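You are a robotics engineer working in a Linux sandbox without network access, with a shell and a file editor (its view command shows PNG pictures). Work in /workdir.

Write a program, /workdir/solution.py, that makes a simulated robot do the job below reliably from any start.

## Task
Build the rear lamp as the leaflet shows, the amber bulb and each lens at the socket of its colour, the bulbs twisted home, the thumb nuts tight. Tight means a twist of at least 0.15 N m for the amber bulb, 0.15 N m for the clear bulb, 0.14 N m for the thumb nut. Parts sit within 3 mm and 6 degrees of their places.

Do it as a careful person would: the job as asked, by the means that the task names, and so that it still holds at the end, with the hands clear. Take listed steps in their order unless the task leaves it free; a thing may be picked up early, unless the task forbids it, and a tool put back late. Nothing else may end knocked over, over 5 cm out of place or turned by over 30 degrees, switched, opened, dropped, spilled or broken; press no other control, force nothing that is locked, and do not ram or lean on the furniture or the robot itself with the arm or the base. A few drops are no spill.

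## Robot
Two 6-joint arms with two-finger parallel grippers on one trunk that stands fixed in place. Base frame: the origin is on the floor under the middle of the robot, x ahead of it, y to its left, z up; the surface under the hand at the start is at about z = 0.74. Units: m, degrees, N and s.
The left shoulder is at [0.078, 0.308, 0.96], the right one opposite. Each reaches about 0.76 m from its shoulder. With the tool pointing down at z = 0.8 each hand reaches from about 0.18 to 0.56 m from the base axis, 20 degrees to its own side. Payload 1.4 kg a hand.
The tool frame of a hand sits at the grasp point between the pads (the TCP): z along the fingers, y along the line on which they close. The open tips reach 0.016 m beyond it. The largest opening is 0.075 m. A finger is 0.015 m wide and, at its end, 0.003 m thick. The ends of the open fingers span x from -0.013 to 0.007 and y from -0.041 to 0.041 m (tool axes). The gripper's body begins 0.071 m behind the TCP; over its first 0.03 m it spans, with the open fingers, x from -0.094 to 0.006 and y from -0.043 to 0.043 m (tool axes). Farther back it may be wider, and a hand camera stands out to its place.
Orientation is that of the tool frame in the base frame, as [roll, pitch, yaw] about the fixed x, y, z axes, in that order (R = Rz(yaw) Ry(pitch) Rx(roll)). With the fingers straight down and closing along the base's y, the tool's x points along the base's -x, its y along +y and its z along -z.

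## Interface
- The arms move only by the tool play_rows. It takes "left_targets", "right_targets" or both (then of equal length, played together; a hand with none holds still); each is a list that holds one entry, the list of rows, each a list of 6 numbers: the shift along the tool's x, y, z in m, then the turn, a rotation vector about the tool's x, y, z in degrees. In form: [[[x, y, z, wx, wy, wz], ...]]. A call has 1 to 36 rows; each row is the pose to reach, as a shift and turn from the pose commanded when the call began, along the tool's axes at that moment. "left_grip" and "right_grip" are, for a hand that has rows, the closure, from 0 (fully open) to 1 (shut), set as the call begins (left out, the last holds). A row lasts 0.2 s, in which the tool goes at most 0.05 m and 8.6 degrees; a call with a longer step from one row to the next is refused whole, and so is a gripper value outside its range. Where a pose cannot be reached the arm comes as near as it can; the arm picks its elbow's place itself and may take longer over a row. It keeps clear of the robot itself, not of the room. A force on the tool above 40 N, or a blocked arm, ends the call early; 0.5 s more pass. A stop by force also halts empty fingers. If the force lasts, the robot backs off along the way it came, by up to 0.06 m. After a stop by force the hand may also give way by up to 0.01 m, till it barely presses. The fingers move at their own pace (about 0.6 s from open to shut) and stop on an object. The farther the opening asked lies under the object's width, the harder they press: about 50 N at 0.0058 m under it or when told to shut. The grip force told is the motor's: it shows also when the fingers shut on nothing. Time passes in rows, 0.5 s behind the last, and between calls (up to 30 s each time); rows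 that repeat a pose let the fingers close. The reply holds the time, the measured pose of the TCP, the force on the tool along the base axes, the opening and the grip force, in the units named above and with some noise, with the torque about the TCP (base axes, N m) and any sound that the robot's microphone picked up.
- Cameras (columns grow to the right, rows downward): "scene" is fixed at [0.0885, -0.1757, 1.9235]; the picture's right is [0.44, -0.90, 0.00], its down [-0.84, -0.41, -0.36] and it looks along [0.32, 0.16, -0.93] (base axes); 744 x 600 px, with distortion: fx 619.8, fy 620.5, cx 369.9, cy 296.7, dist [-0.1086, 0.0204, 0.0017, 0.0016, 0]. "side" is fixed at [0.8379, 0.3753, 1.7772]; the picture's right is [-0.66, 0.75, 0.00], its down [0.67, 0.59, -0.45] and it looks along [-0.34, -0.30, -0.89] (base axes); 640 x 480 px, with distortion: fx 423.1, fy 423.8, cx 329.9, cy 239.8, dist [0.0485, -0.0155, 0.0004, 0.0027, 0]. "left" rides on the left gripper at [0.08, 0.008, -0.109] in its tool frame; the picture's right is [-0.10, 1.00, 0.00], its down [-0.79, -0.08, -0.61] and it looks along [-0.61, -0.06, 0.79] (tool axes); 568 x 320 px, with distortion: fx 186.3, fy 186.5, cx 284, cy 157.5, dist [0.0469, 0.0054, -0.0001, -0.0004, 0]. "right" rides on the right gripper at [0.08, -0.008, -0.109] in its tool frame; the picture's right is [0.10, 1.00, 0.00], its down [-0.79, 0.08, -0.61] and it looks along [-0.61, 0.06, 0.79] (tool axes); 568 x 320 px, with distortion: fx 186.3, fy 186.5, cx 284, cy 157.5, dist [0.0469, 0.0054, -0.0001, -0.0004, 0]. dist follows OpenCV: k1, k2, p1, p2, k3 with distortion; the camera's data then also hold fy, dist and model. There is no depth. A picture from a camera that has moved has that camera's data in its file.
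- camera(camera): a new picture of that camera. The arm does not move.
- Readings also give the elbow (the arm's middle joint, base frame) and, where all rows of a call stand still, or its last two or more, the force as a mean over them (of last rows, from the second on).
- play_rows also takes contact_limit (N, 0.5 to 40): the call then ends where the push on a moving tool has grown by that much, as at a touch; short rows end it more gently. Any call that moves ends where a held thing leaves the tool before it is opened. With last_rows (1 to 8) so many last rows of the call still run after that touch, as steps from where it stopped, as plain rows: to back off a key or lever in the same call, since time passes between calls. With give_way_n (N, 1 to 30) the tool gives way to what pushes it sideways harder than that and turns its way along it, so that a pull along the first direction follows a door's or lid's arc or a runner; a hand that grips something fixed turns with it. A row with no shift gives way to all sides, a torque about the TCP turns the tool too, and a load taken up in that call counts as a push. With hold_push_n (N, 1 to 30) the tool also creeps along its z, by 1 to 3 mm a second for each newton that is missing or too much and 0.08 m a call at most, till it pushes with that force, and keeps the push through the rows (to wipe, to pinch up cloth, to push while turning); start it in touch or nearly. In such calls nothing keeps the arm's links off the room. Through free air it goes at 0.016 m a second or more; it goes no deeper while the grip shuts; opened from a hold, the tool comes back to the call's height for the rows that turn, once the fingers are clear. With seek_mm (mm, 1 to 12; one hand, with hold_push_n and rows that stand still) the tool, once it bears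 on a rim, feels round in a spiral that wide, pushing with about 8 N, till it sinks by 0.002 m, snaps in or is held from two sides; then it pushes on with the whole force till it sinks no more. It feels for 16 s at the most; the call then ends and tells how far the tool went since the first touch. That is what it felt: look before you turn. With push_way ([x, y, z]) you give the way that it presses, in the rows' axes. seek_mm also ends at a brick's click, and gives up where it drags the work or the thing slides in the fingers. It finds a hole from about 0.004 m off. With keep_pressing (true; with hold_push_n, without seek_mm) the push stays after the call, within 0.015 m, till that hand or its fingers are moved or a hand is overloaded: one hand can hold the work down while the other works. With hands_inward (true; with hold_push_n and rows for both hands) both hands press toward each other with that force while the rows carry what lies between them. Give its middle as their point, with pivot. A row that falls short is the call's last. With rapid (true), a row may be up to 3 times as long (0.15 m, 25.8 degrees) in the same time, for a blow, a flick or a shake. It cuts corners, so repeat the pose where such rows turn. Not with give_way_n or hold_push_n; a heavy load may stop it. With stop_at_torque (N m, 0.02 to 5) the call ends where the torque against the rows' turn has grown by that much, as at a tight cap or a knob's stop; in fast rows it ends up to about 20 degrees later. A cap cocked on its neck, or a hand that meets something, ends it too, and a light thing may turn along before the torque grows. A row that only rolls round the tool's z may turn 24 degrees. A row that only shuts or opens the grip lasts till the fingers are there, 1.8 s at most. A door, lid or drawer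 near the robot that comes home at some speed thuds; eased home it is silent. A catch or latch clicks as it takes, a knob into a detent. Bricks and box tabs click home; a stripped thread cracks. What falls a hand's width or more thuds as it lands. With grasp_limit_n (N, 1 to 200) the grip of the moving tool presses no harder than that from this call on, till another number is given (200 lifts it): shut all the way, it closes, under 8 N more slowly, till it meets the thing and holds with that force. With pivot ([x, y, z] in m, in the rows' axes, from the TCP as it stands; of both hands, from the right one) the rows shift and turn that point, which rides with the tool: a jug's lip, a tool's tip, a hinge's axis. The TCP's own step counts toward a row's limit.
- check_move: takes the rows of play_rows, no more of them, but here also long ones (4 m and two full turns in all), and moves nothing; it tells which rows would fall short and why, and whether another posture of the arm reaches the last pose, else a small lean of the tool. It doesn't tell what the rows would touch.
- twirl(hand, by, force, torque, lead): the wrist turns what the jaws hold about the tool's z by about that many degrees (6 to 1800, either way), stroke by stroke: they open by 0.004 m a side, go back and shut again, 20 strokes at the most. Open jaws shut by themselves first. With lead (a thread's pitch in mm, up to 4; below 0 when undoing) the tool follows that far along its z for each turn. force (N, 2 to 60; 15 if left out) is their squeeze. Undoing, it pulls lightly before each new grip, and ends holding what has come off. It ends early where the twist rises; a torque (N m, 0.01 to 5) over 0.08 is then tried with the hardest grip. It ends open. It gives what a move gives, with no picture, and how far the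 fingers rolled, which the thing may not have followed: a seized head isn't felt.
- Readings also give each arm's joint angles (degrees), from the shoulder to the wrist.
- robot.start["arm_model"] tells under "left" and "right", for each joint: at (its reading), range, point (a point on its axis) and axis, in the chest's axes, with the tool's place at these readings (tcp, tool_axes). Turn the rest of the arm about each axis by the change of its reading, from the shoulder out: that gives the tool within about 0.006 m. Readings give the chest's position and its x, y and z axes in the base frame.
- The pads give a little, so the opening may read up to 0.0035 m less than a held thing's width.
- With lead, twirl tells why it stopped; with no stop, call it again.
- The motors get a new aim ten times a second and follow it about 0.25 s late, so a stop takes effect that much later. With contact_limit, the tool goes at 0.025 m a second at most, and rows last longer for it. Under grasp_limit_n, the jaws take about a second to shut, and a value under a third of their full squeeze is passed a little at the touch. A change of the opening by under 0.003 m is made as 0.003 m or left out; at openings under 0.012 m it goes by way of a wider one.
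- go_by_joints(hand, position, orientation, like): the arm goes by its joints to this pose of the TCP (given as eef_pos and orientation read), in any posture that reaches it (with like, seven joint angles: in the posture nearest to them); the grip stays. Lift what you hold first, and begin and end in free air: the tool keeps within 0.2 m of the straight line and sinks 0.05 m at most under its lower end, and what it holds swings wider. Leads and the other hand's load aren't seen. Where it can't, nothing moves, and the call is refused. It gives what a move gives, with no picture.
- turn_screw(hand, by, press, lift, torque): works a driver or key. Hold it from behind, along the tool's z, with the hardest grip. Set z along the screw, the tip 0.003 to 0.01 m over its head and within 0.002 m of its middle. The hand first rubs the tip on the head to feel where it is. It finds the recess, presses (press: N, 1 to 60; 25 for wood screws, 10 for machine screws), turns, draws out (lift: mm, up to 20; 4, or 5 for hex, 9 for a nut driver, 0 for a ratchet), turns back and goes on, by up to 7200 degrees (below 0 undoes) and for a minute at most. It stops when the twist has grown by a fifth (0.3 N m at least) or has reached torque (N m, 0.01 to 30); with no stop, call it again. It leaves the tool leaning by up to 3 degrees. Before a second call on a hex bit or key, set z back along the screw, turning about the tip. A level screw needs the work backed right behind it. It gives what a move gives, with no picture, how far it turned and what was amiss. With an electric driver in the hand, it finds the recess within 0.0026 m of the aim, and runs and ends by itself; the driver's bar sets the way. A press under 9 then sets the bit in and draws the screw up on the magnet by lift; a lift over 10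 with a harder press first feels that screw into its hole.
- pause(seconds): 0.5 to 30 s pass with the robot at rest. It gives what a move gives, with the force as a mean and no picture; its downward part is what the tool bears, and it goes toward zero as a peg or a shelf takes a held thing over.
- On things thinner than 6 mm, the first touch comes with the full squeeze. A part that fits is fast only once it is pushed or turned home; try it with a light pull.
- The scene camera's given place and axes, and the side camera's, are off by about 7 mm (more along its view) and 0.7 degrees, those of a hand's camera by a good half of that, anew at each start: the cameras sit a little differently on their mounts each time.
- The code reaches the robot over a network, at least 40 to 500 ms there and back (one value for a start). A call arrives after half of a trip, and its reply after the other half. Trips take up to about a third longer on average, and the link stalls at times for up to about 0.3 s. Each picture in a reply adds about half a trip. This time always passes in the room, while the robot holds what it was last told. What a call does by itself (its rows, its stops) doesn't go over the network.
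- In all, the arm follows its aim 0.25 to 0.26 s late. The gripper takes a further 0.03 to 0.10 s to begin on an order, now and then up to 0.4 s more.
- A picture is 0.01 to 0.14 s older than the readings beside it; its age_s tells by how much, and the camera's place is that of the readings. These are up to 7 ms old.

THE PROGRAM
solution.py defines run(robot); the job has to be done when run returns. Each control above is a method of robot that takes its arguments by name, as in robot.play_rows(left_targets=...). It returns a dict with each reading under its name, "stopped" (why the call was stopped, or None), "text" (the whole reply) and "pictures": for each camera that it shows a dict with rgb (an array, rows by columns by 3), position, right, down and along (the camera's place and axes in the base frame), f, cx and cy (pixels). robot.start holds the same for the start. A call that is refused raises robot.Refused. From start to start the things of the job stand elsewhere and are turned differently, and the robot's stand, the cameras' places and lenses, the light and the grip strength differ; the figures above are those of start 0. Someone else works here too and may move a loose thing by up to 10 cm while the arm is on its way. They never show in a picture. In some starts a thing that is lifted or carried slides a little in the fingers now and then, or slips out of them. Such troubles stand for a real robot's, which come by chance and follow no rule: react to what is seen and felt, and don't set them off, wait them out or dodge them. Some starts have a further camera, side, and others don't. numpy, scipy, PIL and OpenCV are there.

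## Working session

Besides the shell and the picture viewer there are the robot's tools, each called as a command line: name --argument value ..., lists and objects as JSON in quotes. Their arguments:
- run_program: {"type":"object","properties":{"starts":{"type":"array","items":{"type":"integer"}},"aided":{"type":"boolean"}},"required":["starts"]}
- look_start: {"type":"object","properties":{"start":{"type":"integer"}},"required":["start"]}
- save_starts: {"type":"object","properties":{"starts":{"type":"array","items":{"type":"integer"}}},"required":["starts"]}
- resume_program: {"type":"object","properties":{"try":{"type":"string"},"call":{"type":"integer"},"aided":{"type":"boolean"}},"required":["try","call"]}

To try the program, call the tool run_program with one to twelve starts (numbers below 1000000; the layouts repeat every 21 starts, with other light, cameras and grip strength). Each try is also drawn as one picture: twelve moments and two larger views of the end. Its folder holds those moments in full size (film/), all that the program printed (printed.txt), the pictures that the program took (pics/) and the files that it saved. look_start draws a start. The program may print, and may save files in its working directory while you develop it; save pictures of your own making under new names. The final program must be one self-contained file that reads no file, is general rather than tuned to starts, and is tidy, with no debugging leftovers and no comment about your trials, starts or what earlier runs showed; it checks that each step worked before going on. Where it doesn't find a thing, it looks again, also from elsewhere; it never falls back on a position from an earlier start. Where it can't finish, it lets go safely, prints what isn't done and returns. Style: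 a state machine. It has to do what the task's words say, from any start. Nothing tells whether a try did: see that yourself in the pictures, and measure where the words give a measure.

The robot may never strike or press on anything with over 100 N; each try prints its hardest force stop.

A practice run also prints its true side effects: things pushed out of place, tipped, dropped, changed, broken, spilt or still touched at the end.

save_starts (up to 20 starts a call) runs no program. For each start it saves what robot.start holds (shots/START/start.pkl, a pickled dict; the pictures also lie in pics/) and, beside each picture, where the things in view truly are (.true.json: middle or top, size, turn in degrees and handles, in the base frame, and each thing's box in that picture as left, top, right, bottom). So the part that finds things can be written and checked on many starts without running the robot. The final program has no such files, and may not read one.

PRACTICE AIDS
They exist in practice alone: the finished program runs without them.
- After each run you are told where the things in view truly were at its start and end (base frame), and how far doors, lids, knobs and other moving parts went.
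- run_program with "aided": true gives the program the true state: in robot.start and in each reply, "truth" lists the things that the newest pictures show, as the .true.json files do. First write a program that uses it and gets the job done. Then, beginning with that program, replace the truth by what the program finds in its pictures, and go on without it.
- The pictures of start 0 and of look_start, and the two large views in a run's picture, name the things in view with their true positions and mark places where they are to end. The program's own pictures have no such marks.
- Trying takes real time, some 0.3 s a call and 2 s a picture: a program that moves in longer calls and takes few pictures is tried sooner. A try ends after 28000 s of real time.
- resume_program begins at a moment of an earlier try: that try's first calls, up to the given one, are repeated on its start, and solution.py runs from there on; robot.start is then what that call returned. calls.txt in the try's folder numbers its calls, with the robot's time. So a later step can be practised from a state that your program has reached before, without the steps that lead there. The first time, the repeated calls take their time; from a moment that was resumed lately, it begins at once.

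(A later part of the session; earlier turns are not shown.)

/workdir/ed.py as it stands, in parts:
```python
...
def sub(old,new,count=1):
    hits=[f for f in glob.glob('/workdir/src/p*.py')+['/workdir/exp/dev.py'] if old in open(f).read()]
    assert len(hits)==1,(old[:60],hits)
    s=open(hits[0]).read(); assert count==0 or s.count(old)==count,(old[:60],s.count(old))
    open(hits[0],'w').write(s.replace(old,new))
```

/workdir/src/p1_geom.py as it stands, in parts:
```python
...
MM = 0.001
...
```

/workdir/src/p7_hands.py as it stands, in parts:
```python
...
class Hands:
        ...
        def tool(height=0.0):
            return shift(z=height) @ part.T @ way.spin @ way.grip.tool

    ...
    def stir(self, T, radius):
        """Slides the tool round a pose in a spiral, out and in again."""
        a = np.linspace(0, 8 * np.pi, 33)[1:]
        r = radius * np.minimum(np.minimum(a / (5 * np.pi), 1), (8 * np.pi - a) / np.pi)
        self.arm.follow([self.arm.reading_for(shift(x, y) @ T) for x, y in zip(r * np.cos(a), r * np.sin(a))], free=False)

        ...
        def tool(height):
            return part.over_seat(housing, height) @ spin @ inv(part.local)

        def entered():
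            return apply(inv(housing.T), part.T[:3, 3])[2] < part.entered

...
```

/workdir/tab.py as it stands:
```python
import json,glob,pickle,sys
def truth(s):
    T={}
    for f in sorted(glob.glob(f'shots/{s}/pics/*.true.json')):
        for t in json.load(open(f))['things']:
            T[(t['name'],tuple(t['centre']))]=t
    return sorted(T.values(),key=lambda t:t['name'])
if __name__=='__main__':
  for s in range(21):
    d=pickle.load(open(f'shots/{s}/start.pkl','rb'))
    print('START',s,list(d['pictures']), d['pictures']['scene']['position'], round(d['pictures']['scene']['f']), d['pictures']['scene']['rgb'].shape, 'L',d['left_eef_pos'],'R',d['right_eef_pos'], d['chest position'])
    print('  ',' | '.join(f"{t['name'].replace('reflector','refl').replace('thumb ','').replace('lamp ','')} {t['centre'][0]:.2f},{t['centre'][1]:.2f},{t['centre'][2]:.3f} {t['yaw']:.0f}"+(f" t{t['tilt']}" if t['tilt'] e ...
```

```bash
cd /workdir && cat src/p5b_world.py src/p6a_plan.py
```

```text
# ---------------------------------------------------------------- the world as known

class World:
    """Both arms, the cameras and all things, kept up to date by pictures."""

    def __init__(self, robot):
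        self.belief = belief = Belief()
        self.arms = [Arm(robot, hand, belief) for hand in HANDS]
        self.cameras = [FixedCamera(robot, name, belief) for name in ("scene", "side") if name in robot.start["pictures"]]
        self.housing, self.seal, self.bezel = Housing(belief), Seal(belief), Bezel(belief)
        self.leaflet = Leaflet(belief)
        self.blocks = [Block(belief, "reflector block", REFLECTOR_BLOCK, [(PEG, shift(x)) for x in (-0.08, 0, 0.08)]),
                       Block(belief, "bulb block", BULB_BLOCK)]
        self.lenses = [Lens(belief, colour) for colour in ("red", "amber", "clear")]
        self.reflectors = [Reflector(belief) for _ in SOCKETS]
        self.nuts = [Nut(belief) for _ in STUDS]
        self.bulbs = [Bulb(belief, colour) for colour in ("amber", "clear", "clear")]
        self.small_parts = self.lenses + self.reflectors + self.nuts + self.bulbs
        self.items = [self.leaflet, self.housing, self.seal, self.bezel] + self.blocks + self.small_parts
        self.rests, self.false_hits, self.edges = {}, [], None

    def things(self, *ignore):
        """All things whose place is known, at least roughly."""
        return [t for t in self.items + list(self.rests.values()) if t.status > Status.LOST and t not in ignore]

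    def seats(self, part):
        """The free places along the housing that a part may go to."""
        sockets = self.housing.sockets
        if not sockets:
            return []
        if isinstance(part, Plate):
            return [0.0]
        if isinstance(part, Lens) or isinstance(part, Bulb) and part.colour == "amber":
            return [sockets[part.colour]]
        places = STUDS if isinstance(part, Nut) else [sockets["red"], sockets["clear"]] if isinstance(part, Bulb) else SOCKETS
        taken = [t.seat_x for t in self.small_parts if type(t) is type(part) and t.status >= Status.SEATED]
        return [x for x in places if x not in taken]

    def tick_off(self, part):
        part.status = Status.DONE
        if not part.most_turn:
            self.housing.fitted.append(part)

    @staticmethod
    def unseat(part):
        part.put(part.T, spread(5, 3, 3, 3))
        part.status = Status.SPOTTED

    def notice_seated(self, part):
        """Takes a part that is found in a free seat as seated, unless it was turned there in vain."""
        for x in self.seats(part) if part.turned <= part.most_turn else ():
            seat = part.over_seat(self.housing, part.seat, x)
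            d = gap(seat, part.T)
            if norm(d[:2]) < SEAT_TOLERANCE and -0.01 < d[2] < SEAT_TOLERANCE and tilt_of(part.T) * part.shape.radius < SEAT_TOLERANCE:
                part.put(seat, part.in_seat, self.housing)
                part.seat_x, part.status = x, Status.SEATED
                if not part.most_turn:
                    self.tick_off(part)

    def bulb_holes(self):
        block = self.blocks[1]
        holes = apply(block.T, [(x, 0, 0) for x, _ in block.shape.holes])[:, :2]
        return holes if block.status > Status.LOST else holes[:0]

    def floors(self, part):
        """The heights of the bench and of the broad things that a part may be lying on."""
        below = [t for t in self.things(part, self.leaflet) if isinstance(t.shape, Slab)
                 and (np.abs(apply(inv(t.T), part.middle())[:2]) < t.shape.half + 0.015).all()]
        return [0.0] + sorted(t.T[2, 3] + t.shape.height - BENCH for t in below)[-1:]

    # Finding things in the whole picture

    def survey(self, eye):
        """Looks for all lost things in one picture of a fixed camera or a hand."""
        view = self.picture(eye)
        overview = Overview(view)
        if eye is self.cameras[0]:
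            self.edges = overview.bench_edges()
        front, right, left = self.edges
        overview.cover([(x, y, BENCH) for x in (front + 3 * MM, Overview.FAR) for y in (right + 6 * MM, left - 6 * MM)],
                       0, inside=False)
        for P in [P for arm in self.arms if eye in self.cameras for P in arm.bulk()]:
            overview.cover(P)
        for thing in self.things():
            self.rule_out(overview, thing)
        for least, item in itertools.product((0.48, 0.28), self.items):
            if item.status == Status.LOST:
                self.spot(eye, overview, item, least if item in self.small_parts else 0.3)

    def spot(self, eye, overview, item, least):
        free = overview.free
        for name, P in self.false_hits:
            if name == item.name:
                overview.cover(P)
        if item is self.blocks[1] and self.blocks[0].status > Status.LOST:
            overview.cover(self.blocks[0].cloud())
        score, T = item.spot(overview, self)
        overview.free = free
        if score < least:
            return
        item.put(T, item.doubt + spread(60, 0, 0, 0))
        sight = unit(T[:3, 3] - overview.view.T[:3, 3])
        information = np.zeros((6, 6))
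        information[:3, :3] = (np.eye(3) - np.outer(sight, sight)) / (3 * MM) ** 2
        self.take_in(eye, overview.view, item, Sighting(T, information))
        item.status = Status.SPOTTED
        self.rule_out(overview, item)

    def rule_out(self, overview, thing):
        """Keeps the search for other things off this one. Parts may stand on the blocks, so these stay open."""
        if not isinstance(thing, Block):
            P = thing.cloud()
            P = np.vstack([P, P * (1, 1, 0) + UP * BENCH]) if isinstance(thing.shape, Slab) else P
            overview.cover(P, 4 if isinstance(thing.shape, Slab) else 2)

    # Fitting outlines

    def picture(self, eye):
        """A picture in which the camera's own gripper is marked as blind."""
        view = eye.picture()
        if eye in self.arms:
            for sign in (1, -1):
                for near, far in itertools.pairwise(apply(eye.T, finger_corners(eye.width, sign))):
                    view.blank(np.vstack([near, far]), 3)
            view.blank(apply(eye.T, box((-94, 7), (-50, 50), (-100, -70))), 5)
        return view

    def apparent(self, eye, thing):
        carry = lever(thing.T[:3, 3] - eye.camera(eye.errors)[:3, 3])
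        return thing.blocks() + [(eye, -carry @ eye.jacobian(eye.camera))]

    def sight(self, arm, view, thing, stance=None):
        """Fits a thing to the picture, where it is expected or in the given stance."""
        view.T = arm.camera(arm.errors)
        cov = self.belief.expected(self.apparent(arm, thing))
        own = self.housing.fitted if thing is self.housing else []
        others = [piece for t in self.things(thing, *own) for piece in t.placed()]
        if stance is None:
            return locate(view, thing.features(), thing.T, cov, others)
        return locate(view, thing.features(), stance.T, cov + stance.cov, others)

    def take_in(self, eye, view, thing, sighting):
        seen = inv(view.T) @ sighting.T
        self.belief.learn(self.apparent(eye, thing), lambda: gap(thing.T, eye.camera(eye.errors) @ seen),
                          sighting.information)

    def observe(self, arm, view, thing, stances=(), sure=0.8):
        """Takes in the stance that fits best, the expected one first. Tells whether any fitted."""
        best, chosen = self.sight(arm, view, thing), None
        merit = best.evidence()
        for stance in () if best.good(sure) else stances:
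            sighting = self.sight(arm, view, thing, stance)
            if sighting.evidence(stance.handicap) > max(merit, LEAST_EVIDENCE):
                best, chosen, merit = sighting, stance, sighting.evidence(stance.handicap)
        if merit == 0:
            return False
        if chosen is not None:
            thing.put(chosen.T, chosen.cov + spread(3, 0, 0, 0), thing.parent)
        self.take_in(arm, view, thing, best)
        return True

    def landmarks(self, view):
        """The things that help to tell where the hand is, broad ones first."""
        return [t for t in [self.housing, self.bezel, self.seal] + self.lenses + self.reflectors + self.nuts
                if t.status == Status.KNOWN and t.parent is None
                and norm(t.middle() - view.T[:3, 3]) < 0.28 + t.shape.radius and view.shows(t.cloud()).mean() > 0.35]

    def look(self, arm, *leave):
        """Takes a hand picture and learns from the landmarks in it, but for the given things."""
        view = self.picture(arm)
        for thing in self.landmarks(view):
            if thing not in leave:
                sighting = self.sight(arm, view, thing)
                if sighting.good(0.7, 20):
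                    self.take_in(arm, view, thing, sighting)
        return view

    def identify(self, arm, view, item):
        """Finds out how a thing lies that is about where it is believed to be."""
        sure = 0.8 if item.status >= Status.KNOWN else 0.9
        stances = item.stances(self) + (item.stances_at_seats(self) if isinstance(item, Part) else [])
        if not self.observe(arm, view, item, stances, sure):
            return False
        item.status = Status.KNOWN
        if isinstance(item, Part):
            self.notice_seated(item)
        if item is self.housing and not item.sockets:
            view.T = arm.camera(arm.errors)
            item.read_sockets(view)
        return True

    def learn_mount(self, arm):
        """Tells from the outline of the open fingers how the camera sits on the hand."""
        view = arm.picture()
        fingers = Thing(self.belief, "fingers", Fingers())
        fingers.put(arm.T, spread(0.2, 0.4, 0.1, 0.1), arm)
        sighting = locate(view, fingers.pieces(), fingers.T, self.belief.expected(self.apparent(arm, fingers)))
        if sighting.good(0.6, 60):
            self.take_in(arm, view, fingers, sighting)
        return sighting.good(0.6, 60)


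# ---------------------------------------------------------------- planning the hands' work

RAISE = rad([0, -10, 0, 10, 0, 0])
FOLDED = rad([0, 5, 95, 80, 0, 0])
UNSTRETCHED = rad([0, 0, 12, 0, 0, 0])

# How a part gets from one pose to another: the spin leaves it alike, and the grip is laid on that.
Transfer = collections.namedtuple("Transfer", "cost arm grip spin goal")


def posture_cost(arm, T, spare=rad(4)):
    """Grows as the posture for a tool pose, true or as read, nears the end of a joint; infinite beyond it."""
    q, true = arm.reading_for(T), inverse(arm.hand, T)
    room = np.minimum(np.minimum(q, true) - JOINT_LOW - UNSTRETCHED, JOINT_HIGH - np.maximum(q, true))
    cost = (np.maximum(1 - room / rad(20), 0) ** 2).sum(-1) * 2.5 + 0.05 * q[..., 5] ** 2
    return np.where(room.min(-1) > spare, cost, np.inf)


class Floor:
    """A map of how far each point of the bench lies from the given sets of points."""
    STEP, CORNER, SIZE = 4 * MM, np.array([0.0, -0.9]), (275, 450)

    def __init__(self, clouds):
        empty = np.ones(self.SIZE, np.uint8)
        for P in clouds:
            cv2.fillConvexPoly(empty, cv2.convexHull(self.cells(P)[:, ::-1].astype(np.int32)), 0)
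        self.distance = cv2.distanceTransform(empty, cv2.DIST_L2, 5) * self.STEP

    def cells(self, P):
        return np.clip(np.round((P[..., :2] - self.CORNER) / self.STEP).astype(int), 0, np.array(self.SIZE) - 1)

    def room(self, P):
        i = self.cells(P)
        return self.distance[i[..., 0], i[..., 1]]


class Planner:
    """Finds grips and ways that the arms can reach, and that keep clear of all things but the ignored ones.
    Plans keep a margin, which a lenient planner uses up when a part sits in the fingers otherwise than planned."""

    def __init__(self, world, *ignore, lenient=False):
        self.world, self.things = world, world.things(*ignore)
        self.slack, self.spare = (3 * MM, 0.0) if lenient else (0.0, rad(4))
        self.solids = [(shape, inv(A), apply(A, shape.centre), apply(A, shape.cloud)[:, 2].max())
                       for thing in self.things for shape, A in thing.placed()]

    def clearance(self, P, enough=0.02):
        least = min(enough, P[:, 2].min() - BENCH)
        middle = P.mean(0)
        extent = norm(P - middle, axis=1).max()
        for shape, to_shape, centre, top in self.solids:
            if norm(centre - middle) < extent + shape.radius + least:
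                near = P[P[:, 2] < top + least]
                if len(near):
                    least = min(least, shape.distance(apply(to_shape, near)).min())
        return least

    def crowding(self, T, opening):
        """Grows as the gripper at T nears things; infinite if it would touch."""
        cloud = gripper_cloud(round(opening / MM))
        ends = cloud[:, 2] > -0.02
        tips = self.clearance(apply(T, cloud[ends]))
        rest = self.clearance(apply(T, cloud[~ends])) if tips + self.slack > 0.5 * MM else 0
        return np.exp(-tips / (3 * MM)) * 3 + np.exp(-rest / (6 * MM)) * 6 if rest + self.slack > 5 * MM else np.inf

    def strain(self, arm, poses):
        """The cost of coming straight down to each of the tool's poses; a flat view of the fingertips adds to it."""
        cost = np.maximum(*(posture_cost(arm, shift(z=z) @ poses, self.spare) for z in (0, 0.05)))
        cost = cost + 4 * ramp(poses[..., 2, :3] @ -unit(arm.mount[:3, 3]), -0.15, 0.2)
        return np.where(poses[..., 2, 2] < -0.3, cost, np.inf)

    def cheapest(self, arm, poses, opening, limit=np.inf):
        """The least cost among the tool's poses, and its index."""
        strain, best = self.strain(arm, poses), (np.inf, 0)
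        for i in np.argsort(strain):
            if strain[i] >= min(best[0], limit):
                break
            best = min(best, (strain[i] + self.crowding(poses[i], opening), i))
        return best

    def transfer(self, part, start, goal, limit=np.inf):
        """The cheapest way to carry a part from one pose to another in one grip, or None."""
        options, best = [], None
        for arm, grip in itertools.product(self.world.arms, part.grips):
            ends = [T @ part.spins @ grip.tool for T in (start, goal)]
            options.append((grip.cost + sum(self.strain(arm, poses).min() for poses in ends), arm, grip, ends))
        for least, arm, grip, ends in sorted(options, key=lambda option: option[0]):
            if least >= limit:
                break
            first, i = self.cheapest(arm, ends[0], part.opening, limit - grip.cost)
            if grip.cost + first >= limit:
                continue
            cost = grip.cost + first + self.cheapest(arm, ends[1], part.release, limit - grip.cost - first)[0]
            if cost < limit:
                best, limit = Transfer(cost, arm, grip, part.spins[i], goal), cost
        return best

    def free_spots(self, part, keep_out=()):
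        """Places where a part may be put down, each with its cost, handy and roomy ones first."""
        front, right, left = self.world.edges
        P = np.stack(np.meshgrid(np.arange(front + 0.05, 0.66, 0.01), np.arange(right + 0.06, left - 0.06, 0.01)), -1)
        P = P.reshape(-1, 2)
        room = Floor([t.cloud() for t in self.things] + list(keep_out)).room(P) - part.shape.radius
        reach = np.min([norm(P - base[:2], axis=1) for base in ARM_BASE.values()], 0)
        cost = np.where(room > 8 * MM, 5 * np.exp(-room / (15 * MM)), np.inf) + 2 * ramp(P[:, 0] - front, 0.09, 0.04)
        rank, found = cost + 20 * np.maximum(reach - 0.44, 0), []
        while rank.min() < np.inf and len(found) < 30:
            i = rank.argmin()
            found.append((cost[i], P[i]))
            rank[norm(P - P[i], axis=1) < 0.055] = np.inf
        return found

    def relay(self, part, goal=None, keep_out=(), limit=np.inf):
        """The cheapest way to put a part down at a free spot from which it can go on to the goal, or None."""
        best = None
        for cost, (x, y) in self.free_spots(part, keep_out):
            cost += 3 * norm(part.middle()[:2] - (x, y))
            for T in part.set_downs(x, y):
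                onward = Transfer(0, *[None] * 4) if goal is None else self.transfer(part, T, goal, limit - cost)
                way = onward and self.transfer(part, part.T, T, limit - cost - onward.cost)
                if way:
                    best, limit = way, cost + onward.cost + way.cost
        return best

    def viewpoint(self, point, distance, turn=0.0, arms=None):
        """An arm and a tool pose from which its camera has a good view of a point."""
        options = []
        for arm in arms or self.world.arms:
            towards = heading(point - ARM_BASE[arm.hand])
            for lean, more, share in itertools.product((0, 15, 30, 45), (0, 0.04, 0.1, 0.2), (1, 0.5)):
                T = pose(pointing_down(towards + turn * share, rad(lean), towards), point) @ shift(z=-distance - more)
                options.append((posture_cost(arm, T) + (lean / 35) ** 2 + 40 * more + (1 - share)
                                + 3 * norm(point - ARM_BASE[arm.hand]), arm, T))
        for cost, arm, T in sorted(options, key=lambda option: option[0]):
            if cost < np.inf and self.clearance(apply(T, gripper_cloud(75)), 0.03) >= min(0.03, distance / 4):
                return arm, T
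        raise Trouble("there is no good view")

    def stroke(self, part, axis):
        """An arm, a pitch and the yaws between which it can best turn a part about an upright axis."""
        best = (0, None)
        for pitch, arm in itertools.product((0, 8, 15, 25), self.world.arms):
            yaws = heading(axis[:3, 3] - ARM_BASE[arm.hand]) + rad(np.arange(110, -111, -10))
            poses = np.array([axis @ part.turn_grip(pitch, yaw) for yaw in yaws])
            strain = self.strain(arm, poses)
            able = [s < 1.5 and self.crowding(T, part.turn_opening) < 3 for s, T in zip(strain, poses)]
            for works, run in itertools.groupby(range(len(yaws)), able.__getitem__):
                run = list(run)
                merit = (len(run) - 2) / (1 + pitch / 15) / (1 + strain[run].mean()) if works else 0
                if merit > best[0]:
                    best = merit, (arm, pitch, yaws[run[0]], yaws[run[-1]])
        return best[1]

    def route(self, arm, goal):
        """Postures that lead to the readings goal over all things."""
        cloud = gripper_cloud(round(arm.width / MM))
        if arm.held:
            cloud = np.vstack([cloud, apply(inv(arm.T), arm.held.cloud())])

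        def room(q):
            return self.clearance(apply(arm.tool_at(q), cloud), 0.025)

        wanted, tried = min(room(arm.q), room(goal)) - 3 * MM, []
        for k in (0, 0.5, 1, 1.5, 2.2, 3):
            stops = [np.clip(q + k * RAISE, JOINT_LOW, JOINT_HIGH) for q in (arm.q, goal)] * (k > 0)
            stops = [arm.q] + stops + [goal]
            rooms = [room(a + t * (b - a)) - (wanted if norm(b - a) < 0.5 else max(wanted, 0.02 * np.sin(np.pi * t)))
                     for a, b in itertools.pairwise(stops) for t in np.linspace(0, 1, int(norm(b - a) / 0.07) + 2)]
            tried.append((min(rooms), stops[1:]))
            if min(rooms) >= 0:
                break
        return max(tried, key=lambda way: way[0])[1]
```

```bash
cd /workdir && cat src/p6b_drag.py exp/dev.py build.py last.sh ml.py ckl.py
```

```text
# ---------------------------------------------------------------- planning where the housing goes

def place_of(T):
    return np.array([T[0, 3], T[1, 3], heading(T[:3, 0])])


def trailed(places, stud, pull):
    """Where the housing gets to when a stud is pulled by a vector: its other stud follows like a trailer's axle."""
    way, length = np.arctan2(pull[..., 1], pull[..., 0]), norm(pull, axis=-1)
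    flip = np.where(stud > 0, 0, np.pi)
    off = 2 * np.arctan(np.tan(wrap(places[..., 2] + flip - way) / 2) * np.exp(-length / np.ptp(STUDS)))
    before, after = places[..., 2], way + off - flip
    return np.stack([places[..., 0] + pull[..., 0] + stud * (np.cos(before) - np.cos(after)),
                     places[..., 1] + pull[..., 1] + stud * (np.sin(before) - np.sin(after)), after], -1)


class Haul:
    """Plans pulls at the studs that bring the housing to where the hands can turn its bulbs and nuts."""
    AXES = np.array([(x, 0, 0) for x in np.r_[STUDS, SOCKETS]])
    DISCS = np.array([(x, y, 0) for x in np.linspace(-0.128, 0.128, 7) for y in (-0.015, 0.015)]
                     + [(0.108, 0.029, 0), (-0.108, -0.029, 0)])
    PULLS = np.array([(s * np.cos(a), s * np.sin(a)) for a in rad(np.arange(0, 360, 15))
                      for s in (0.025, 0.05, 0.08, 0.11, 0.15, 0.2, 0.26)])
    PULL_COST, CLEARING_COST = 1.2, 1.5

    def __init__(self, world):
        self.world, self.here, self.planner = world, place_of(world.housing.T), Planner(world)
        loose = [t for t in world.things(world.housing) if t.parent is None]
        self.small = [t for t in loose if t in world.small_parts]
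        self.floor = Floor([t.cloud() for t in loose if t not in self.small])
        self.bases = np.array([apply(arm.foot(arm.errors), ARM_BASE[arm.hand])[:2] for arm in world.arms])
        self.plates = [(plate, self.holds(plate)) for plate in (world.seal, world.bezel) if plate.parent is None]

    def holds(self, plate):
        """The grips in which a plate can be picked up: cost, arm and tool."""
        planner = Planner(self.world, plate, self.world.housing, *self.small)
        found = [(grip.cost + planner.cheapest(arm, plate.T @ plate.spins @ grip.tool, plate.opening)[0], arm, grip.tool)
                 for arm in self.world.arms for grip in plate.grips]
        return [hold for hold in found if hold[0] < np.inf]

    def reach(self, P):
        return norm(P[..., None, :2] - self.bases, axis=-1)

    def awkwardness(self, places):
        """How hard the work on the housing is at each of the places."""
        axes = at_places(self.AXES, places)
        cost = np.interp(self.reach(axes).min(-1), (0.18, 0.25, 0.45, 0.48, 0.51, 0.54, 0.9), (5, 0, 0, 0.4, 2, 6, 20))
        cost = cost.sum(-1) + 0.6 * ramp(axes[:, :2, 0] - self.world.edges[0], 0.07, 0.015).sum(-1)
        for plate, holds in self.plates:
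            if holds:
                goals = np.array([on_bench(*place, plate.aim) for place in places])[:, None] @ END_FOR_END
                ways = np.min([hold + self.planner.strain(arm, goals @ tool).min(1) for hold, arm, tool in holds], 0)
                cost += np.minimum(ways - min(hold[0] for hold in holds), 10)
        return cost

    def nearness(self, places):
        """How far the housing keeps from fixed things and from the front edge, and from each small part."""
        fixed = self.floor.room(at_places(self.DISCS, places)).min(-1) - 0.025
        edge = at_places(self.AXES[:2], places)[..., 0].min(-1) - self.world.edges[0] - 0.012
        d = np.array([t.middle()[:2] for t in self.small]).reshape(-1, 2) - places[..., None, :2]
        c, s = np.cos(places[..., 2:]), np.sin(places[..., 2:])
        out = np.maximum(np.abs([c * d[..., 0] + s * d[..., 1], c * d[..., 1] - s * d[..., 0]])
                         - np.reshape((0.128, 0.02), (2,) + (1,) * places.ndim), 0)
        return np.minimum(fixed, edge), norm(out, axis=0) - 0.025 - np.array([t.shape.radius for t in self.small])

    def plan(self):
        """The pulls as (stud, vector), the places passed, and the small parts in their way."""
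        room, rooms = self.nearness(self.here)
        tightest, nearest = min(room - 3 * MM, 4 * MM), np.minimum(rooms - 3 * MM, 12 * MM)
        beam = [(0.0, self.here, np.zeros(len(self.small), bool), [])]
        best = (self.awkwardness(self.here[None])[0], beam[0])
        moves = [(stud, pull) for stud in STUDS for pull in self.PULLS]
        studs, pulls = (np.array(column) for column in zip(*moves))
        for _ in range(4):
            grown = {}
            for cost, place, blockers, way in beam:
                start = at_places(self.AXES[:2], place)[(studs > 0).astype(int), :2]
                ends = self.reach(np.array([start, start + pulls]))
                reach = np.where(ends.min(0) > 0.22, ends.max(0), np.inf).min(-1)
                push = -(pulls * (start - place[:2])).sum(1) / STUDS[1]
                passed = trailed(place, studs[:, None], pulls[:, None] * np.linspace(0.125, 1, 8)[:, None])
                room, rooms = self.nearness(passed)
                hit = blockers | (rooms < nearest).any(1)
                costs = (cost + self.PULL_COST + self.CLEARING_COST * (hit.sum(1) - blockers.sum()) + 2 * norm(pulls, axis=1)
                         + 2 * ramp(reach, 0.58, 0.67) + 15 * np.maximum(push, 0) + 2 * ramp(room, 0.022, 0).mean(1))
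                for i in np.nonzero((reach < 0.67) & (push < 0.09) & (room.min(1) > tightest) & (costs < best[0]))[0]:
                    key = tuple(np.round(passed[i, -1] / (0.02, 0.02, 0.12)))
                    if key not in grown or costs[i] < grown[key][0]:
                        grown[key] = costs[i], passed[i, -1], hit[i], way + [(*moves[i], passed[i])]
            if not grown:
                break
            nodes = list(grown.values())
            totals = np.array([node[0] for node in nodes]) + self.awkwardness(np.array([node[1] for node in nodes]))
            beam = [nodes[i] for i in np.argsort(totals)[:80]]
            best = min(best, (totals.min(), beam[0]), key=lambda option: option[0])
        _, _, blockers, way = best[1]
        return way, [t for t, hit in zip(self.small, blockers) if hit]


import pickle,sys,types,time,os,traceback
np.set_printoptions(precision=1,suppress=True,linewidth=250)
LOG=open('log.txt','w')
def say(*a): print(*a,file=LOG,flush=True)
sys.modules['sol']=types.ModuleType('sol')
for _k,_v in list(globals().items()):
    if isinstance(_v,type) and _v.__module__ in(__name__,'builtins','__main__') and _k[0]!='_':
        try: _v.__module__='sol'; setattr(sys.modules['sol'],_k,_v)
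        except TypeError: pass
class Counting:
    def __init__(s,robot,n=0): s.r,s.n,s.start,s.Refused,s.truth,s.t,s.last=robot,n,robot.start,robot.Refused,[],0,None
    def __getattr__(s,k):
        if k.startswith('_'): raise AttributeError(k)
        f=getattr(s.r,k)
        def g(**kw):
            s.n+=1; r=f(**kw); s.t=r.get('time_s',s.t); s.last=r
            if k=='camera': s.truth=r.get('truth') or []
            for l in r['text'].split('\n'):
                if 'sound' in l or 'heard' in l or 'out of reach' in l: say('  !!',s.n,l[:160])
            return r
        return g
RB=[None]; JOB=[None]
TN={'housing':'lamp housing','seal':'blue seal','bezel':'chrome bezel','reflector':'reflector bowl'}
def true_of(t):
    c=[u for u in RB[0].truth if u['name']==TN.get(t.name,t.name)]
    return min(c,key=lambda u:norm(u['centre']-t.middle())) if c else None
def terr(t):
    u=true_of(t)
    if not u: return ''
    c=np.array(u['centre'])
    if t.name=='housing': y=rad(u['yaw']); c=c+.007*np.array([np.sin(y),-np.cos(y),0]); c[2]=t.middle()[2]
    return f"e{np.round((t.middle()-c)*1e3).astype(int).tolist()}".replace(' ','')+(f"t{u['tilt']:.0f}/{deg(tilt_of(t.T)):.0f}" if u['tilt'] or tilt_of(t.T)>.03 else '')
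def overlay(view,sets,k=2):
    im=cv2.resize((255*(view.rgb[...,::-1]/255.)**0.75).astype(np.uint8),None,fx=k,fy=k,interpolation=cv2.INTER_CUBIC)
    for pts,col in sets:
        for u in pts: cv2.circle(im,tuple(np.round((u+0.5)*k-0.5).astype(int)),0,col,-1)
    return im
SEEN=[]
def flush():
    if not SEEN: return
    view=SEEN[0][0]; best={}
    for v,t,s,st,at,took in SEEN: best.setdefault(t,[]).append((s,st,at,took))
    o=[]; marks=[]
    for t,l in best.items():
        k=next((e for e in l if e[3]),None); e=k or max(l,key=lambda e:e[0].fit)
        o.append(f"{t.name.replace('reflector','refl').replace('thumb ','')}{'' if k else '?'} {l[0][0].fit:.2f}"+(f">{e[0].fit:.2f}" if e is not l[0] else f"~{max(x[0].fit for x in l[1:]):.2f}" if len(l)>1 else '')+f"/{e[0].length:.0f}{terr(t)}"); marks.append((e[2],(0,255,0) if k else (0,0,255)))
    say(f'  L{view.n}',' | '.join(o)); cv2.imwrite(f'L_{view.n}.jpg',overlay(view,marks),[1,92]); SEEN.clear()
def wrap_(cls,name,after=None,before=None):
    f=getattr(cls,name)
    def g(self,*a,**k):
        if before: before(self,*a,**k)
        r=f(self,*a,**k)
        if after: after(r,self,*a,**k)
        return r
    setattr(cls,name,g)
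def _pic(v,W,eye):
    v.n=RB[0].n
wrap_(World,'picture',_pic,lambda *a:flush())
wrap_(World,'sight',lambda s,W,a,v,t,st=None:SEEN.append([v,t,s,st,Contour(v,t.features(),s.T,[p for u in W.things(t) for p in u.placed()]).at,False]))
def _took(r,W,eye,v,t,s):
    for e in SEEN:
        if e[2] is s: e[5]=True
wrap_(World,'take_in',_took)
wrap_(Arm,'play',None,lambda *a,**k:flush())
wrap_(World,'survey',lambda r,W,eye:say('  survey',getattr(eye,'name',None) or eye.hand,np.array(W.edges)*1e3,' | '.join(f"{t.name} {'LOST' if t.status==0 else terr(t)}" for t in W.items if t.status<2)))
def _chk(s,W,a,v,t,st=None):
    if sys._getframe(2).f_code.co_name=='check': say(f"  {'astray' if st else 'seated'} {s.fit:.2f} d{t.distance_to(s.T)*1e3:.1f} {(inv(t.T)@s.T)[:3,3]*1e3} t{deg(tilt_of(inv(t.T)@s.T)):.0f}")
_s=World.sight
def _sight(W,a,v,t,st=None):
    s=_s(W,a,v,t,st)
    if sys._getframe(1).f_code.co_name=='check': say(f"  {'astray' if st else 'seated'} {s.fit:.2f} d{t.distance_to(s.T)*1e3:.1f} {(inv(t.T)@s.T)[:3,3]*1e3} t{deg(tilt_of(inv(t.T)@s.T)):.0f}")
    return s
World.sight=_sight
wrap_(Hands,'rub_in',None,lambda *a:say('  rub in'))
wrap_(Arm,'shut',lambda r,a,f:say(f'  shut {a.width*1e3:.1f} {a.squeeze} z{a.T[2,3]*1e3-740:.0f}'))
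def _pick(H,p,w):
    T=p.T@w.spin@w.grip.tool; say(f'  pick {p.name} {p.middle()*1e3} {w.arm.hand} cost {w.cost:.1f} lean {deg(np.arccos(-T[2,2])):.0f} pitch {deg(np.arccos(-w.grip.tool[2,2])):.0f} -> {w.goal[:3,3]*1e3}')
wrap_(Hands,'pick_up',None,_pick)
wrap_(Hands,'pull',None,lambda H,s,p:say('  pull',s,p*1e3))
wrap_(Hands,'stir',None,lambda H,T,r:say('  stir',gap(T,H.arm.T)[:3]*1e3,H.arm.force))
def _rel(H,T,cov,parent=None):
    p=H.arm.held; say('  release',p.name,'off',(inv(T)@p.T)[:3,3]*1e3,'tilt',round(deg(tilt_of(inv(T)@p.T)),1),'F',H.arm.force)
wrap_(Hands,'let_go',None,_rel)
wrap_(Arm,'settle',lambda r,a,T,*t:say('  settled',gap(T,a.T)[:3]*1e3,RB[0].n-a._n),lambda a,T,*t:setattr(a,'_n',RB[0].n))
TQ=[]
def _fol(r,a,path,free=True):
    if sys._getframe(2).f_code.co_name=='swing':
        if not free or len(path)<3: TQ.append(round(a.moment[2]*100))
def _opn(a,w):
    if TQ: say('  torque',*TQ,'w',round(a.width*1e3,1),'turned',round(JOB[0].item.turned)); TQ.clear()
wrap_(Arm,'follow',_fol); wrap_(Arm,'open',None,_opn)
wrap_(Hands,'turn_home',None,lambda H,p,a,pit,f,l:say('  turn',p.name,a.hand,pit,round(deg(f)),round(deg(l))))
_print=print
def print(*a,**k):
    if 'file' in k: return _print(*a,**k)
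    flush(); say('  **',*a); _print(*a)
def save(J,state):
    r=RB[0]; eyes=J.world.arms+J.world.cameras
    for e in eyes: e.robot=None
    pickle.dump((J,state.name,r.n),open(f'ck_{r.n}.pkl','wb'))
    for e in eyes: e.robot=r
def load(robot,path):
    J,state,n=pickle.load(open(path,'rb')); RB[0]=Counting(robot,n)
    for e in J.world.arms+J.world.cameras: e.robot=RB[0]
    for a in J.world.arms: a.aim_known=a.aim_known
    JOB[0]=J; return J,State[state]
def drive(J,state,until=lambda J,s:False):
    t0=time.time()
    try:
        while state is not State.END and not until(J,state):
            if state is not State.CHOOSE: save(J,state); say(f'{state.name} {J.item.name if J.item else ""} @{RB[0].n} t{RB[0].t:.0f}')
            state=J.step(state); flush()
    except Exception:
        say(traceback.format_exc()); _print(traceback.format_exc()[-600:])
    say('END',state.name,'calls',RB[0].n,'t',RB[0].t,'real',round(time.time()-t0),'cpu',round(time.process_time()),'setbacks',J.setbacks)
def run(robot):
    RB[0]=Counting(robot); JOB[0]=J=Job(RB[0]); drive(J,State.START,UNTIL)
UNTIL=lambda J,s:False
import glob,sys
parts=[open(f).read() for f in sorted(glob.glob('/workdir/src/p*.py'))]
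s=''.join(parts).rstrip()+'\n'
for f in sys.argv[1:]: s+='\n\n'+open(f).read()
open('/workdir/solution.py','w').write(s); compile(s,'solution.py','exec'); print(len(s.splitlines()),'lines')
d=$(ls -d runs/* | tail -1); echo $d; cat $d/log.txt | cut -c1-${1:-300}
import sys,glob,cv2,numpy as np
from mont import montage
d=sys.argv[1]
if not d.startswith('runs'): d=sorted(glob.glob('runs/%s*'%('' if d=='-' else d.zfill(3))))[-1]
a=sys.argv[2:]; crop=None
if a and ',' in a[0]: crop=list(map(int,a[0].split(','))); a=a[1:]
ims=[]
for n in a:
    im=cv2.imread(f'{d}/L_{n}.jpg')
    if crop: im=im[crop[1]:crop[3],crop[0]:crop[2]].copy()
    cv2.putText(im,n,(5,20),0,.7,(0,255,255),2); ims.append(im)
w=ims[0].shape[1]; cols=max(1,min(len(ims),1800//w)); 
while len(ims)%cols: ims.append(0*ims[0])
cv2.imwrite('v/m.jpg',np.vstack([np.hstack(ims[i:i+cols]) for i in range(0,len(ims),cols)]),[1,90])
import pickle,sys,types,glob
src=''.join(open(f).read() for f in sorted(glob.glob('/workdir/src/p*.py')))
sol=types.ModuleType('sol'); sys.modules['sol']=sol; exec(compile(src,'src','exec'),sol.__dict__); globals().update({k:v for k,v in sol.__dict__.items() if k[0]!='_'})
np.set_printoptions(precision=1,suppress=True,linewidth=200)
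def ck(run,n):
    J,s,_=pickle.load(open(glob.glob(f'/workdir/runs/{run:03d}_*')[0]+f'/ck_{n}.pkl','rb')); return J,J.world
```

```bash
cd /workdir && python3 - <<'E'
from ed import sub
sub('''            if not entered():
                self.stir(tool(part.aim), 4 * MM)
            housing.loosen''','''            if isinstance(part, Nut) or not entered():
                self.stir(tool(part.aim), 4 * MM)
            housing.loosen''')
sub("MOST_SETBACKS, MOST_PULLS = 14, 9","MOST_SETBACKS, MOST_PULLS = 24, 9")
E
python3 build.py exp/dev.py; cat ed.py; python3 -c "
import tab
"
```

```text
2413 lines
import glob
def sub(old,new,count=1):
    hits=[f for f in glob.glob('/workdir/src/p*.py')+['/workdir/exp/dev.py'] if old in open(f).read()]
    assert len(hits)==1,(old[:60],hits)
    s=open(hits[0]).read(); assert count==0 or s.count(old)==count,(old[:60],s.count(old))
    open(hits[0],'w').write(s.replace(old,new))
```

run_program --starts '[1,2,3]' --aided true

```text
start 1: the program ran to its end; ended at 722 s after 424 calls; force stops 0; side effects: none; picture: runs/038_start1/film.png
truly, at the start (base frame, m): lamp housing middle [0.604, -0.005, 0.764], turned -4.0 degrees; reflector bowl middle [0.571, 0.281, 0.764], turned 6.0 degrees; amber lens middle [0.536, -0.471, 0.759], turned -112.0 degrees; reflector bowl middle [0.686, 0.49, 0.756], turned -129.0 degrees; red lens middle [0.455, -0.118, 0.759], turned -96.0 degrees; reflector bowl middle [0.514, 0.11, 0.756], turned 148.0 degrees; clear lens middle [0.52, -0.354, 0.759], turned 77.0 degrees; blue seal middle [0.738, 0.273, 0.758], turned -112.0 degrees; chrome bezel middle [0.691, -0.392, 0.76], turned -90.0 degrees; amber bulb middle [0.495, 0.29, 0.769], turned -94.0 degrees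; clear bulb middle [0.392, 0.132, 0.75], turned -118.0 degrees; clear bulb middle [0.456, 0.421, 0.751], turned -103.0 degrees; thumb nut middle [0.536, -0.2, 0.747], turned 121.0 degrees; thumb nut middle [0.437, -0.186, 0.747], turned -7.0 degrees; bulb block middle [0.495, 0.29, 0.748], turned -94.0 degrees; reflector block middle [0.59, 0.307, 0.747], turned -90.0 degrees
truly, at the end (base frame, m): lamp housing middle [0.432, -0.089, 0.764], turned 73.0 degrees; reflector bowl middle [0.439, -0.092, 0.764], turned -41.0 degrees; amber lens middle [0.536, -0.471, 0.759], turned -112.0 degrees; reflector bowl middle [0.417, -0.163, 0.764], turned 170.0 degrees; red lens middle [0.476, -0.555, 0.759], turned -145.0 degrees; reflector bowl middle [0.461, -0.022, 0.764], turned 107.0 degrees; clear lens middle [0.52, -0.354, 0.759], turned 77.0 degrees; blue seal middle [0.442, -0.09, 0.781], turned -108.0 degrees; chrome bezel middle [0.691, -0.392, 0.76], turned -90.0 degrees; amber bulb middle [0.417, -0.162, 0.777], turned 129.0 degrees; clear bulb middle [0.439, -0.092, 0.777], turned 47.0 degrees; clear bulb middle [0.461, -0.021, 0.777], turned 57.0 degrees; thumb nut middle [0.575, -0.288, 0.747], turned 110.0 degrees; thumb nut middle [0.478, -0.417, 0.747], turned -47.0 degrees
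turn: the housing is not where it was
turn: the housing is not where it was
fit: the left arm stopped: stopped in row 6 (left hand): the held thing left the tool; the commanded pose is now the measured one
fetch: there is no way to bring the seal to its seat
fetch: there is no way to bring the seal to its seat
fetch: there is no way to bring the seal to its seat
fetch: there is no way to bring the seal to its seat
fetch: there is no way to bring the seal to its seat
fetch: there is no way to bring the seal to its seat
fetch: there is no way to bring the seal to its seat
fetch: there is no way to bring the seal to its seat
fetch: there is no way to bring the seal to its seat
fetch: there is no way to bring the seal to its seat
fetch: there is no way to bring the seal to its seat
fetch: there is no way to bring the seal to its seat
fetch: there is no way to bring the seal to its seat
fetch: there is no way to bring the seal to its seat
fetch: there is no way to bring the seal to its seat
fetch: there is no way to bring the seal to its seat
fetch: there is no way to bring the seal to its seat
fetch: there is no way to bring the seal to its seat
fetch: there is no way to bring the seal to its seat
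fetch: there is no way to bring the seal to its seat
fetch: there is no way to bring the seal to its seat
fetch: there is no way to bring the seal to its seat
Not done: seal, red lens, amber lens, clear lens, bezel, thumb nut, thumb nut

start 2: the program ran to its end; ended at 746 s after 316 calls; force stops 0; side effects: none; picture: runs/038_start2/film.png
truly, at the start (base frame, m): lamp housing middle [0.592, -0.046, 0.764], turned -25.0 degrees; reflector bowl middle [0.425, 0.377, 0.756], turned -1.0 degrees; amber lens middle [0.536, -0.542, 0.759], turned -12.0 degrees; reflector bowl middle [0.509, 0.118, 0.756], turned -58.0 degrees; red lens middle [0.582, -0.202, 0.759], turned -90.0 degrees; reflector bowl middle [0.71, 0.105, 0.756], turned 1.0 degrees; clear lens middle [0.583, -0.346, 0.759], turned -95.0 degrees; blue seal middle [0.73, 0.322, 0.758], turned -63.0 degrees; chrome bezel middle [0.696, -0.328, 0.76], turned -97.0 degrees; amber bulb middle [0.498, 0.272, 0.769], turned -85.0 degrees; clear bulb middle [0.436, 0.246, 0.751], turned -111.0 degrees; clear bulb middle [0.467, 0.465, 0.751], turned 114.0 degrees; thumb nut middle [0.463, -0.23, 0.747], turned -34.0 degrees; thumb nut middle [0.414, -0.321, 0.747], turned -170.0 degrees; bulb block middle [0.498, 0.272, 0.748], turned -85.0 degrees; reflector block middle [0.578, 0.306, 0.747], turned -90.0 degrees
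truly, at the end (base frame, m): lamp housing middle [0.465, -0.045, 0.764], turned -82.0 degrees; reflector bowl middle [0.448, 0.027, 0.764], turned -94.0 degrees; amber lens middle [0.536, -0.542, 0.759], turned -12.0 degrees; reflector bowl middle [0.458, -0.046, 0.764], turned -81.0 degrees; red lens middle [0.582, -0.202, 0.759], turned -90.0 degrees; reflector bowl middle [0.64, 0.02, 0.761], turned -22.0 degrees; clear lens middle [0.583, -0.346, 0.759], turned -95.0 degrees; blue seal middle [0.73, 0.322, 0.758], turned -63.0 degrees; chrome bezel middle [0.696, -0.328, 0.76], turned -97.0 degrees; amber bulb middle [0.498, 0.272, 0.769], turned -85.0 degrees; clear bulb middle [0.436, 0.246, 0.751], turned -111.0 degrees; clear bulb middle [0.467, 0.465, 0.751], turned 114.0 degrees; thumb nut middle [0.463, -0.23, 0.747], turned -34.0 degrees; thumb nut middle [0.414, -0.321, 0.747], turned -170.0 degrees
fit: the reflector does not go in
fetch: there is no way to bring the reflector to its seat
fetch: there is no way to bring the reflector to its seat
fetch: there is no way to bring the reflector to its seat
fetch: there is no way to bring the reflector to its seat
fetch: there is no way to bring the reflector to its seat
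fetch: there is no way to bring the reflector to its seat
fetch: there is no way to bring the reflector to its seat
fetch: there is no way to bring the reflector to its seat
fetch: there is no way to bring the reflector to its seat
fetch: there is no way to bring the reflector to its seat
fetch: there is no way to bring the reflector to its seat
fetch: there is no way to bring the reflector to its seat
fetch: there is no way to bring the reflector to its seat
fetch: there is no way to bring the reflector to its seat
fetch: there is no way to bring the reflector to its seat
fetch: there is no way to bring the reflector to its seat
fetch: there is no way to bring the reflector to its seat
fetch: there is no way to bring the reflector to its seat
fetch: there is no way to bring the reflector to its seat
fetch: there is no way to bring the reflector to its seat
fetch: there is no way to bring the reflector to its seat
fetch: there is no way to bring the reflector to its seat
fetch: there is no way to bring the reflector to its seat
fetch: there is no way to bring the reflector to its seat
Not done: reflector, amber bulb, clear bulb, clear bulb, seal, red lens, amber lens, clear lens, bezel, thumb nut, thumb nut

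start 3: the program ran to its end; ended at 1487 s after 484 calls; force stops 0; side effects: none; picture: runs/038_start3/film.png
truly, at the start (base frame, m): lamp housing middle [0.402, -0.055, 0.764], turned 13.0 degrees; reflector bowl middle [0.329, 0.404, 0.756], turned -174.0 degrees; amber lens middle [0.387, -0.555, 0.759], turned -40.0 degrees; reflector bowl middle [0.463, 0.108, 0.756], turned 65.0 degrees; red lens middle [0.454, -0.258, 0.759], turned -87.0 degrees; reflector bowl middle [0.444, 0.3, 0.764], turned -142.0 degrees; clear lens middle [0.438, -0.425, 0.759], turned -81.0 degrees; blue seal middle [0.573, 0.302, 0.758], turned -93.0 degrees; chrome bezel middle [0.555, -0.369, 0.76], turned -93.0 degrees; amber bulb middle [0.271, 0.223, 0.751], turned 36.0 degrees; clear bulb middle [0.331, 0.055, 0.751], turned -77.0 degrees; clear bulb middle [0.333, 0.284, 0.769], turned -90.0 degrees; thumb nut middle [0.435, -0.164, 0.747], turned -153.0 degrees; thumb nut middle [0.325, -0.22, 0.747], turned 174.0 degrees; bulb block middle [0.333, 0.226, 0.748], turned -90.0 degrees; reflector block middle [0.444, 0.3, 0.747], turned -85.0 degrees
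truly, at the end (base frame, m): lamp housing middle [0.386, 0.009, 0.764], turned 37.0 degrees; reflector bowl middle [0.391, 0.004, 0.764], turned 115.0 degrees; amber lens middle [0.387, -0.555, 0.759], turned -40.0 degrees; reflector bowl middle [0.449, 0.048, 0.764], turned 58.0 degrees; red lens middle [0.454, -0.258, 0.759], turned -87.0 degrees; reflector bowl middle [0.33, -0.041, 0.764], turned 156.0 degrees; clear lens middle [0.438, -0.425, 0.759], turned -81.0 degrees; blue seal middle [0.573, 0.302, 0.758], turned -93.0 degrees; chrome bezel middle [0.555, -0.369, 0.76], turned -93.0 degrees; amber bulb middle [0.331, -0.04, 0.777], turned 51.0 degrees; clear bulb middle [0.45, 0.048, 0.778], turned -92.0 degrees; clear bulb middle [0.39, 0.004, 0.777], turned 77.0 degrees; thumb nut middle [0.435, -0.164, 0.747], turned -153.0 degrees; thumb nut middle [0.325, -0.22, 0.747], turned 174.0 degrees
fetch: the fingers did not get down to the clear bulb
fetch: the fingers did not get down to the clear bulb
fetch: the fingers did not get down to the clear bulb
fit: the amber bulb does not go in
fetch: the fingers did not get down to the clear bulb
turn: the clear bulb is not in its seat
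fetch: there is no way to bring the clear bulb to its seat
fetch: there is no way to bring the clear bulb to its seat
fetch: there is no way to bring the clear bulb to its seat
fetch: there is no way to bring the clear bulb to its seat
fetch: there is no way to bring the clear bulb to its seat
fetch: there is no way to bring the clear bulb to its seat
fetch: there is no way to bring the clear bulb to its seat
fetch: there is no way to bring the clear bulb to its seat
fetch: there is no way to bring the clear bulb to its seat
fetch: there is no way to bring the clear bulb to its seat
fetch: there is no way to bring the clear bulb to its seat
fetch: there is no way to bring the clear bulb to its seat
fetch: there is no way to bring the clear bulb to its seat
fetch: there is no way to bring the clear bulb to its seat
fetch: there is no way to bring the clear bulb to its seat
fetch: there is no way to bring the clear bulb to its seat
fetch: there is no way to bring the clear bulb to its seat
fetch: there is no way to bring the clear bulb to its seat
fetch: there is no way to bring the clear bulb to its seat
Not done: clear bulb, seal, red lens, amber lens, clear lens, bezel, thumb nut, thumb nut
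```

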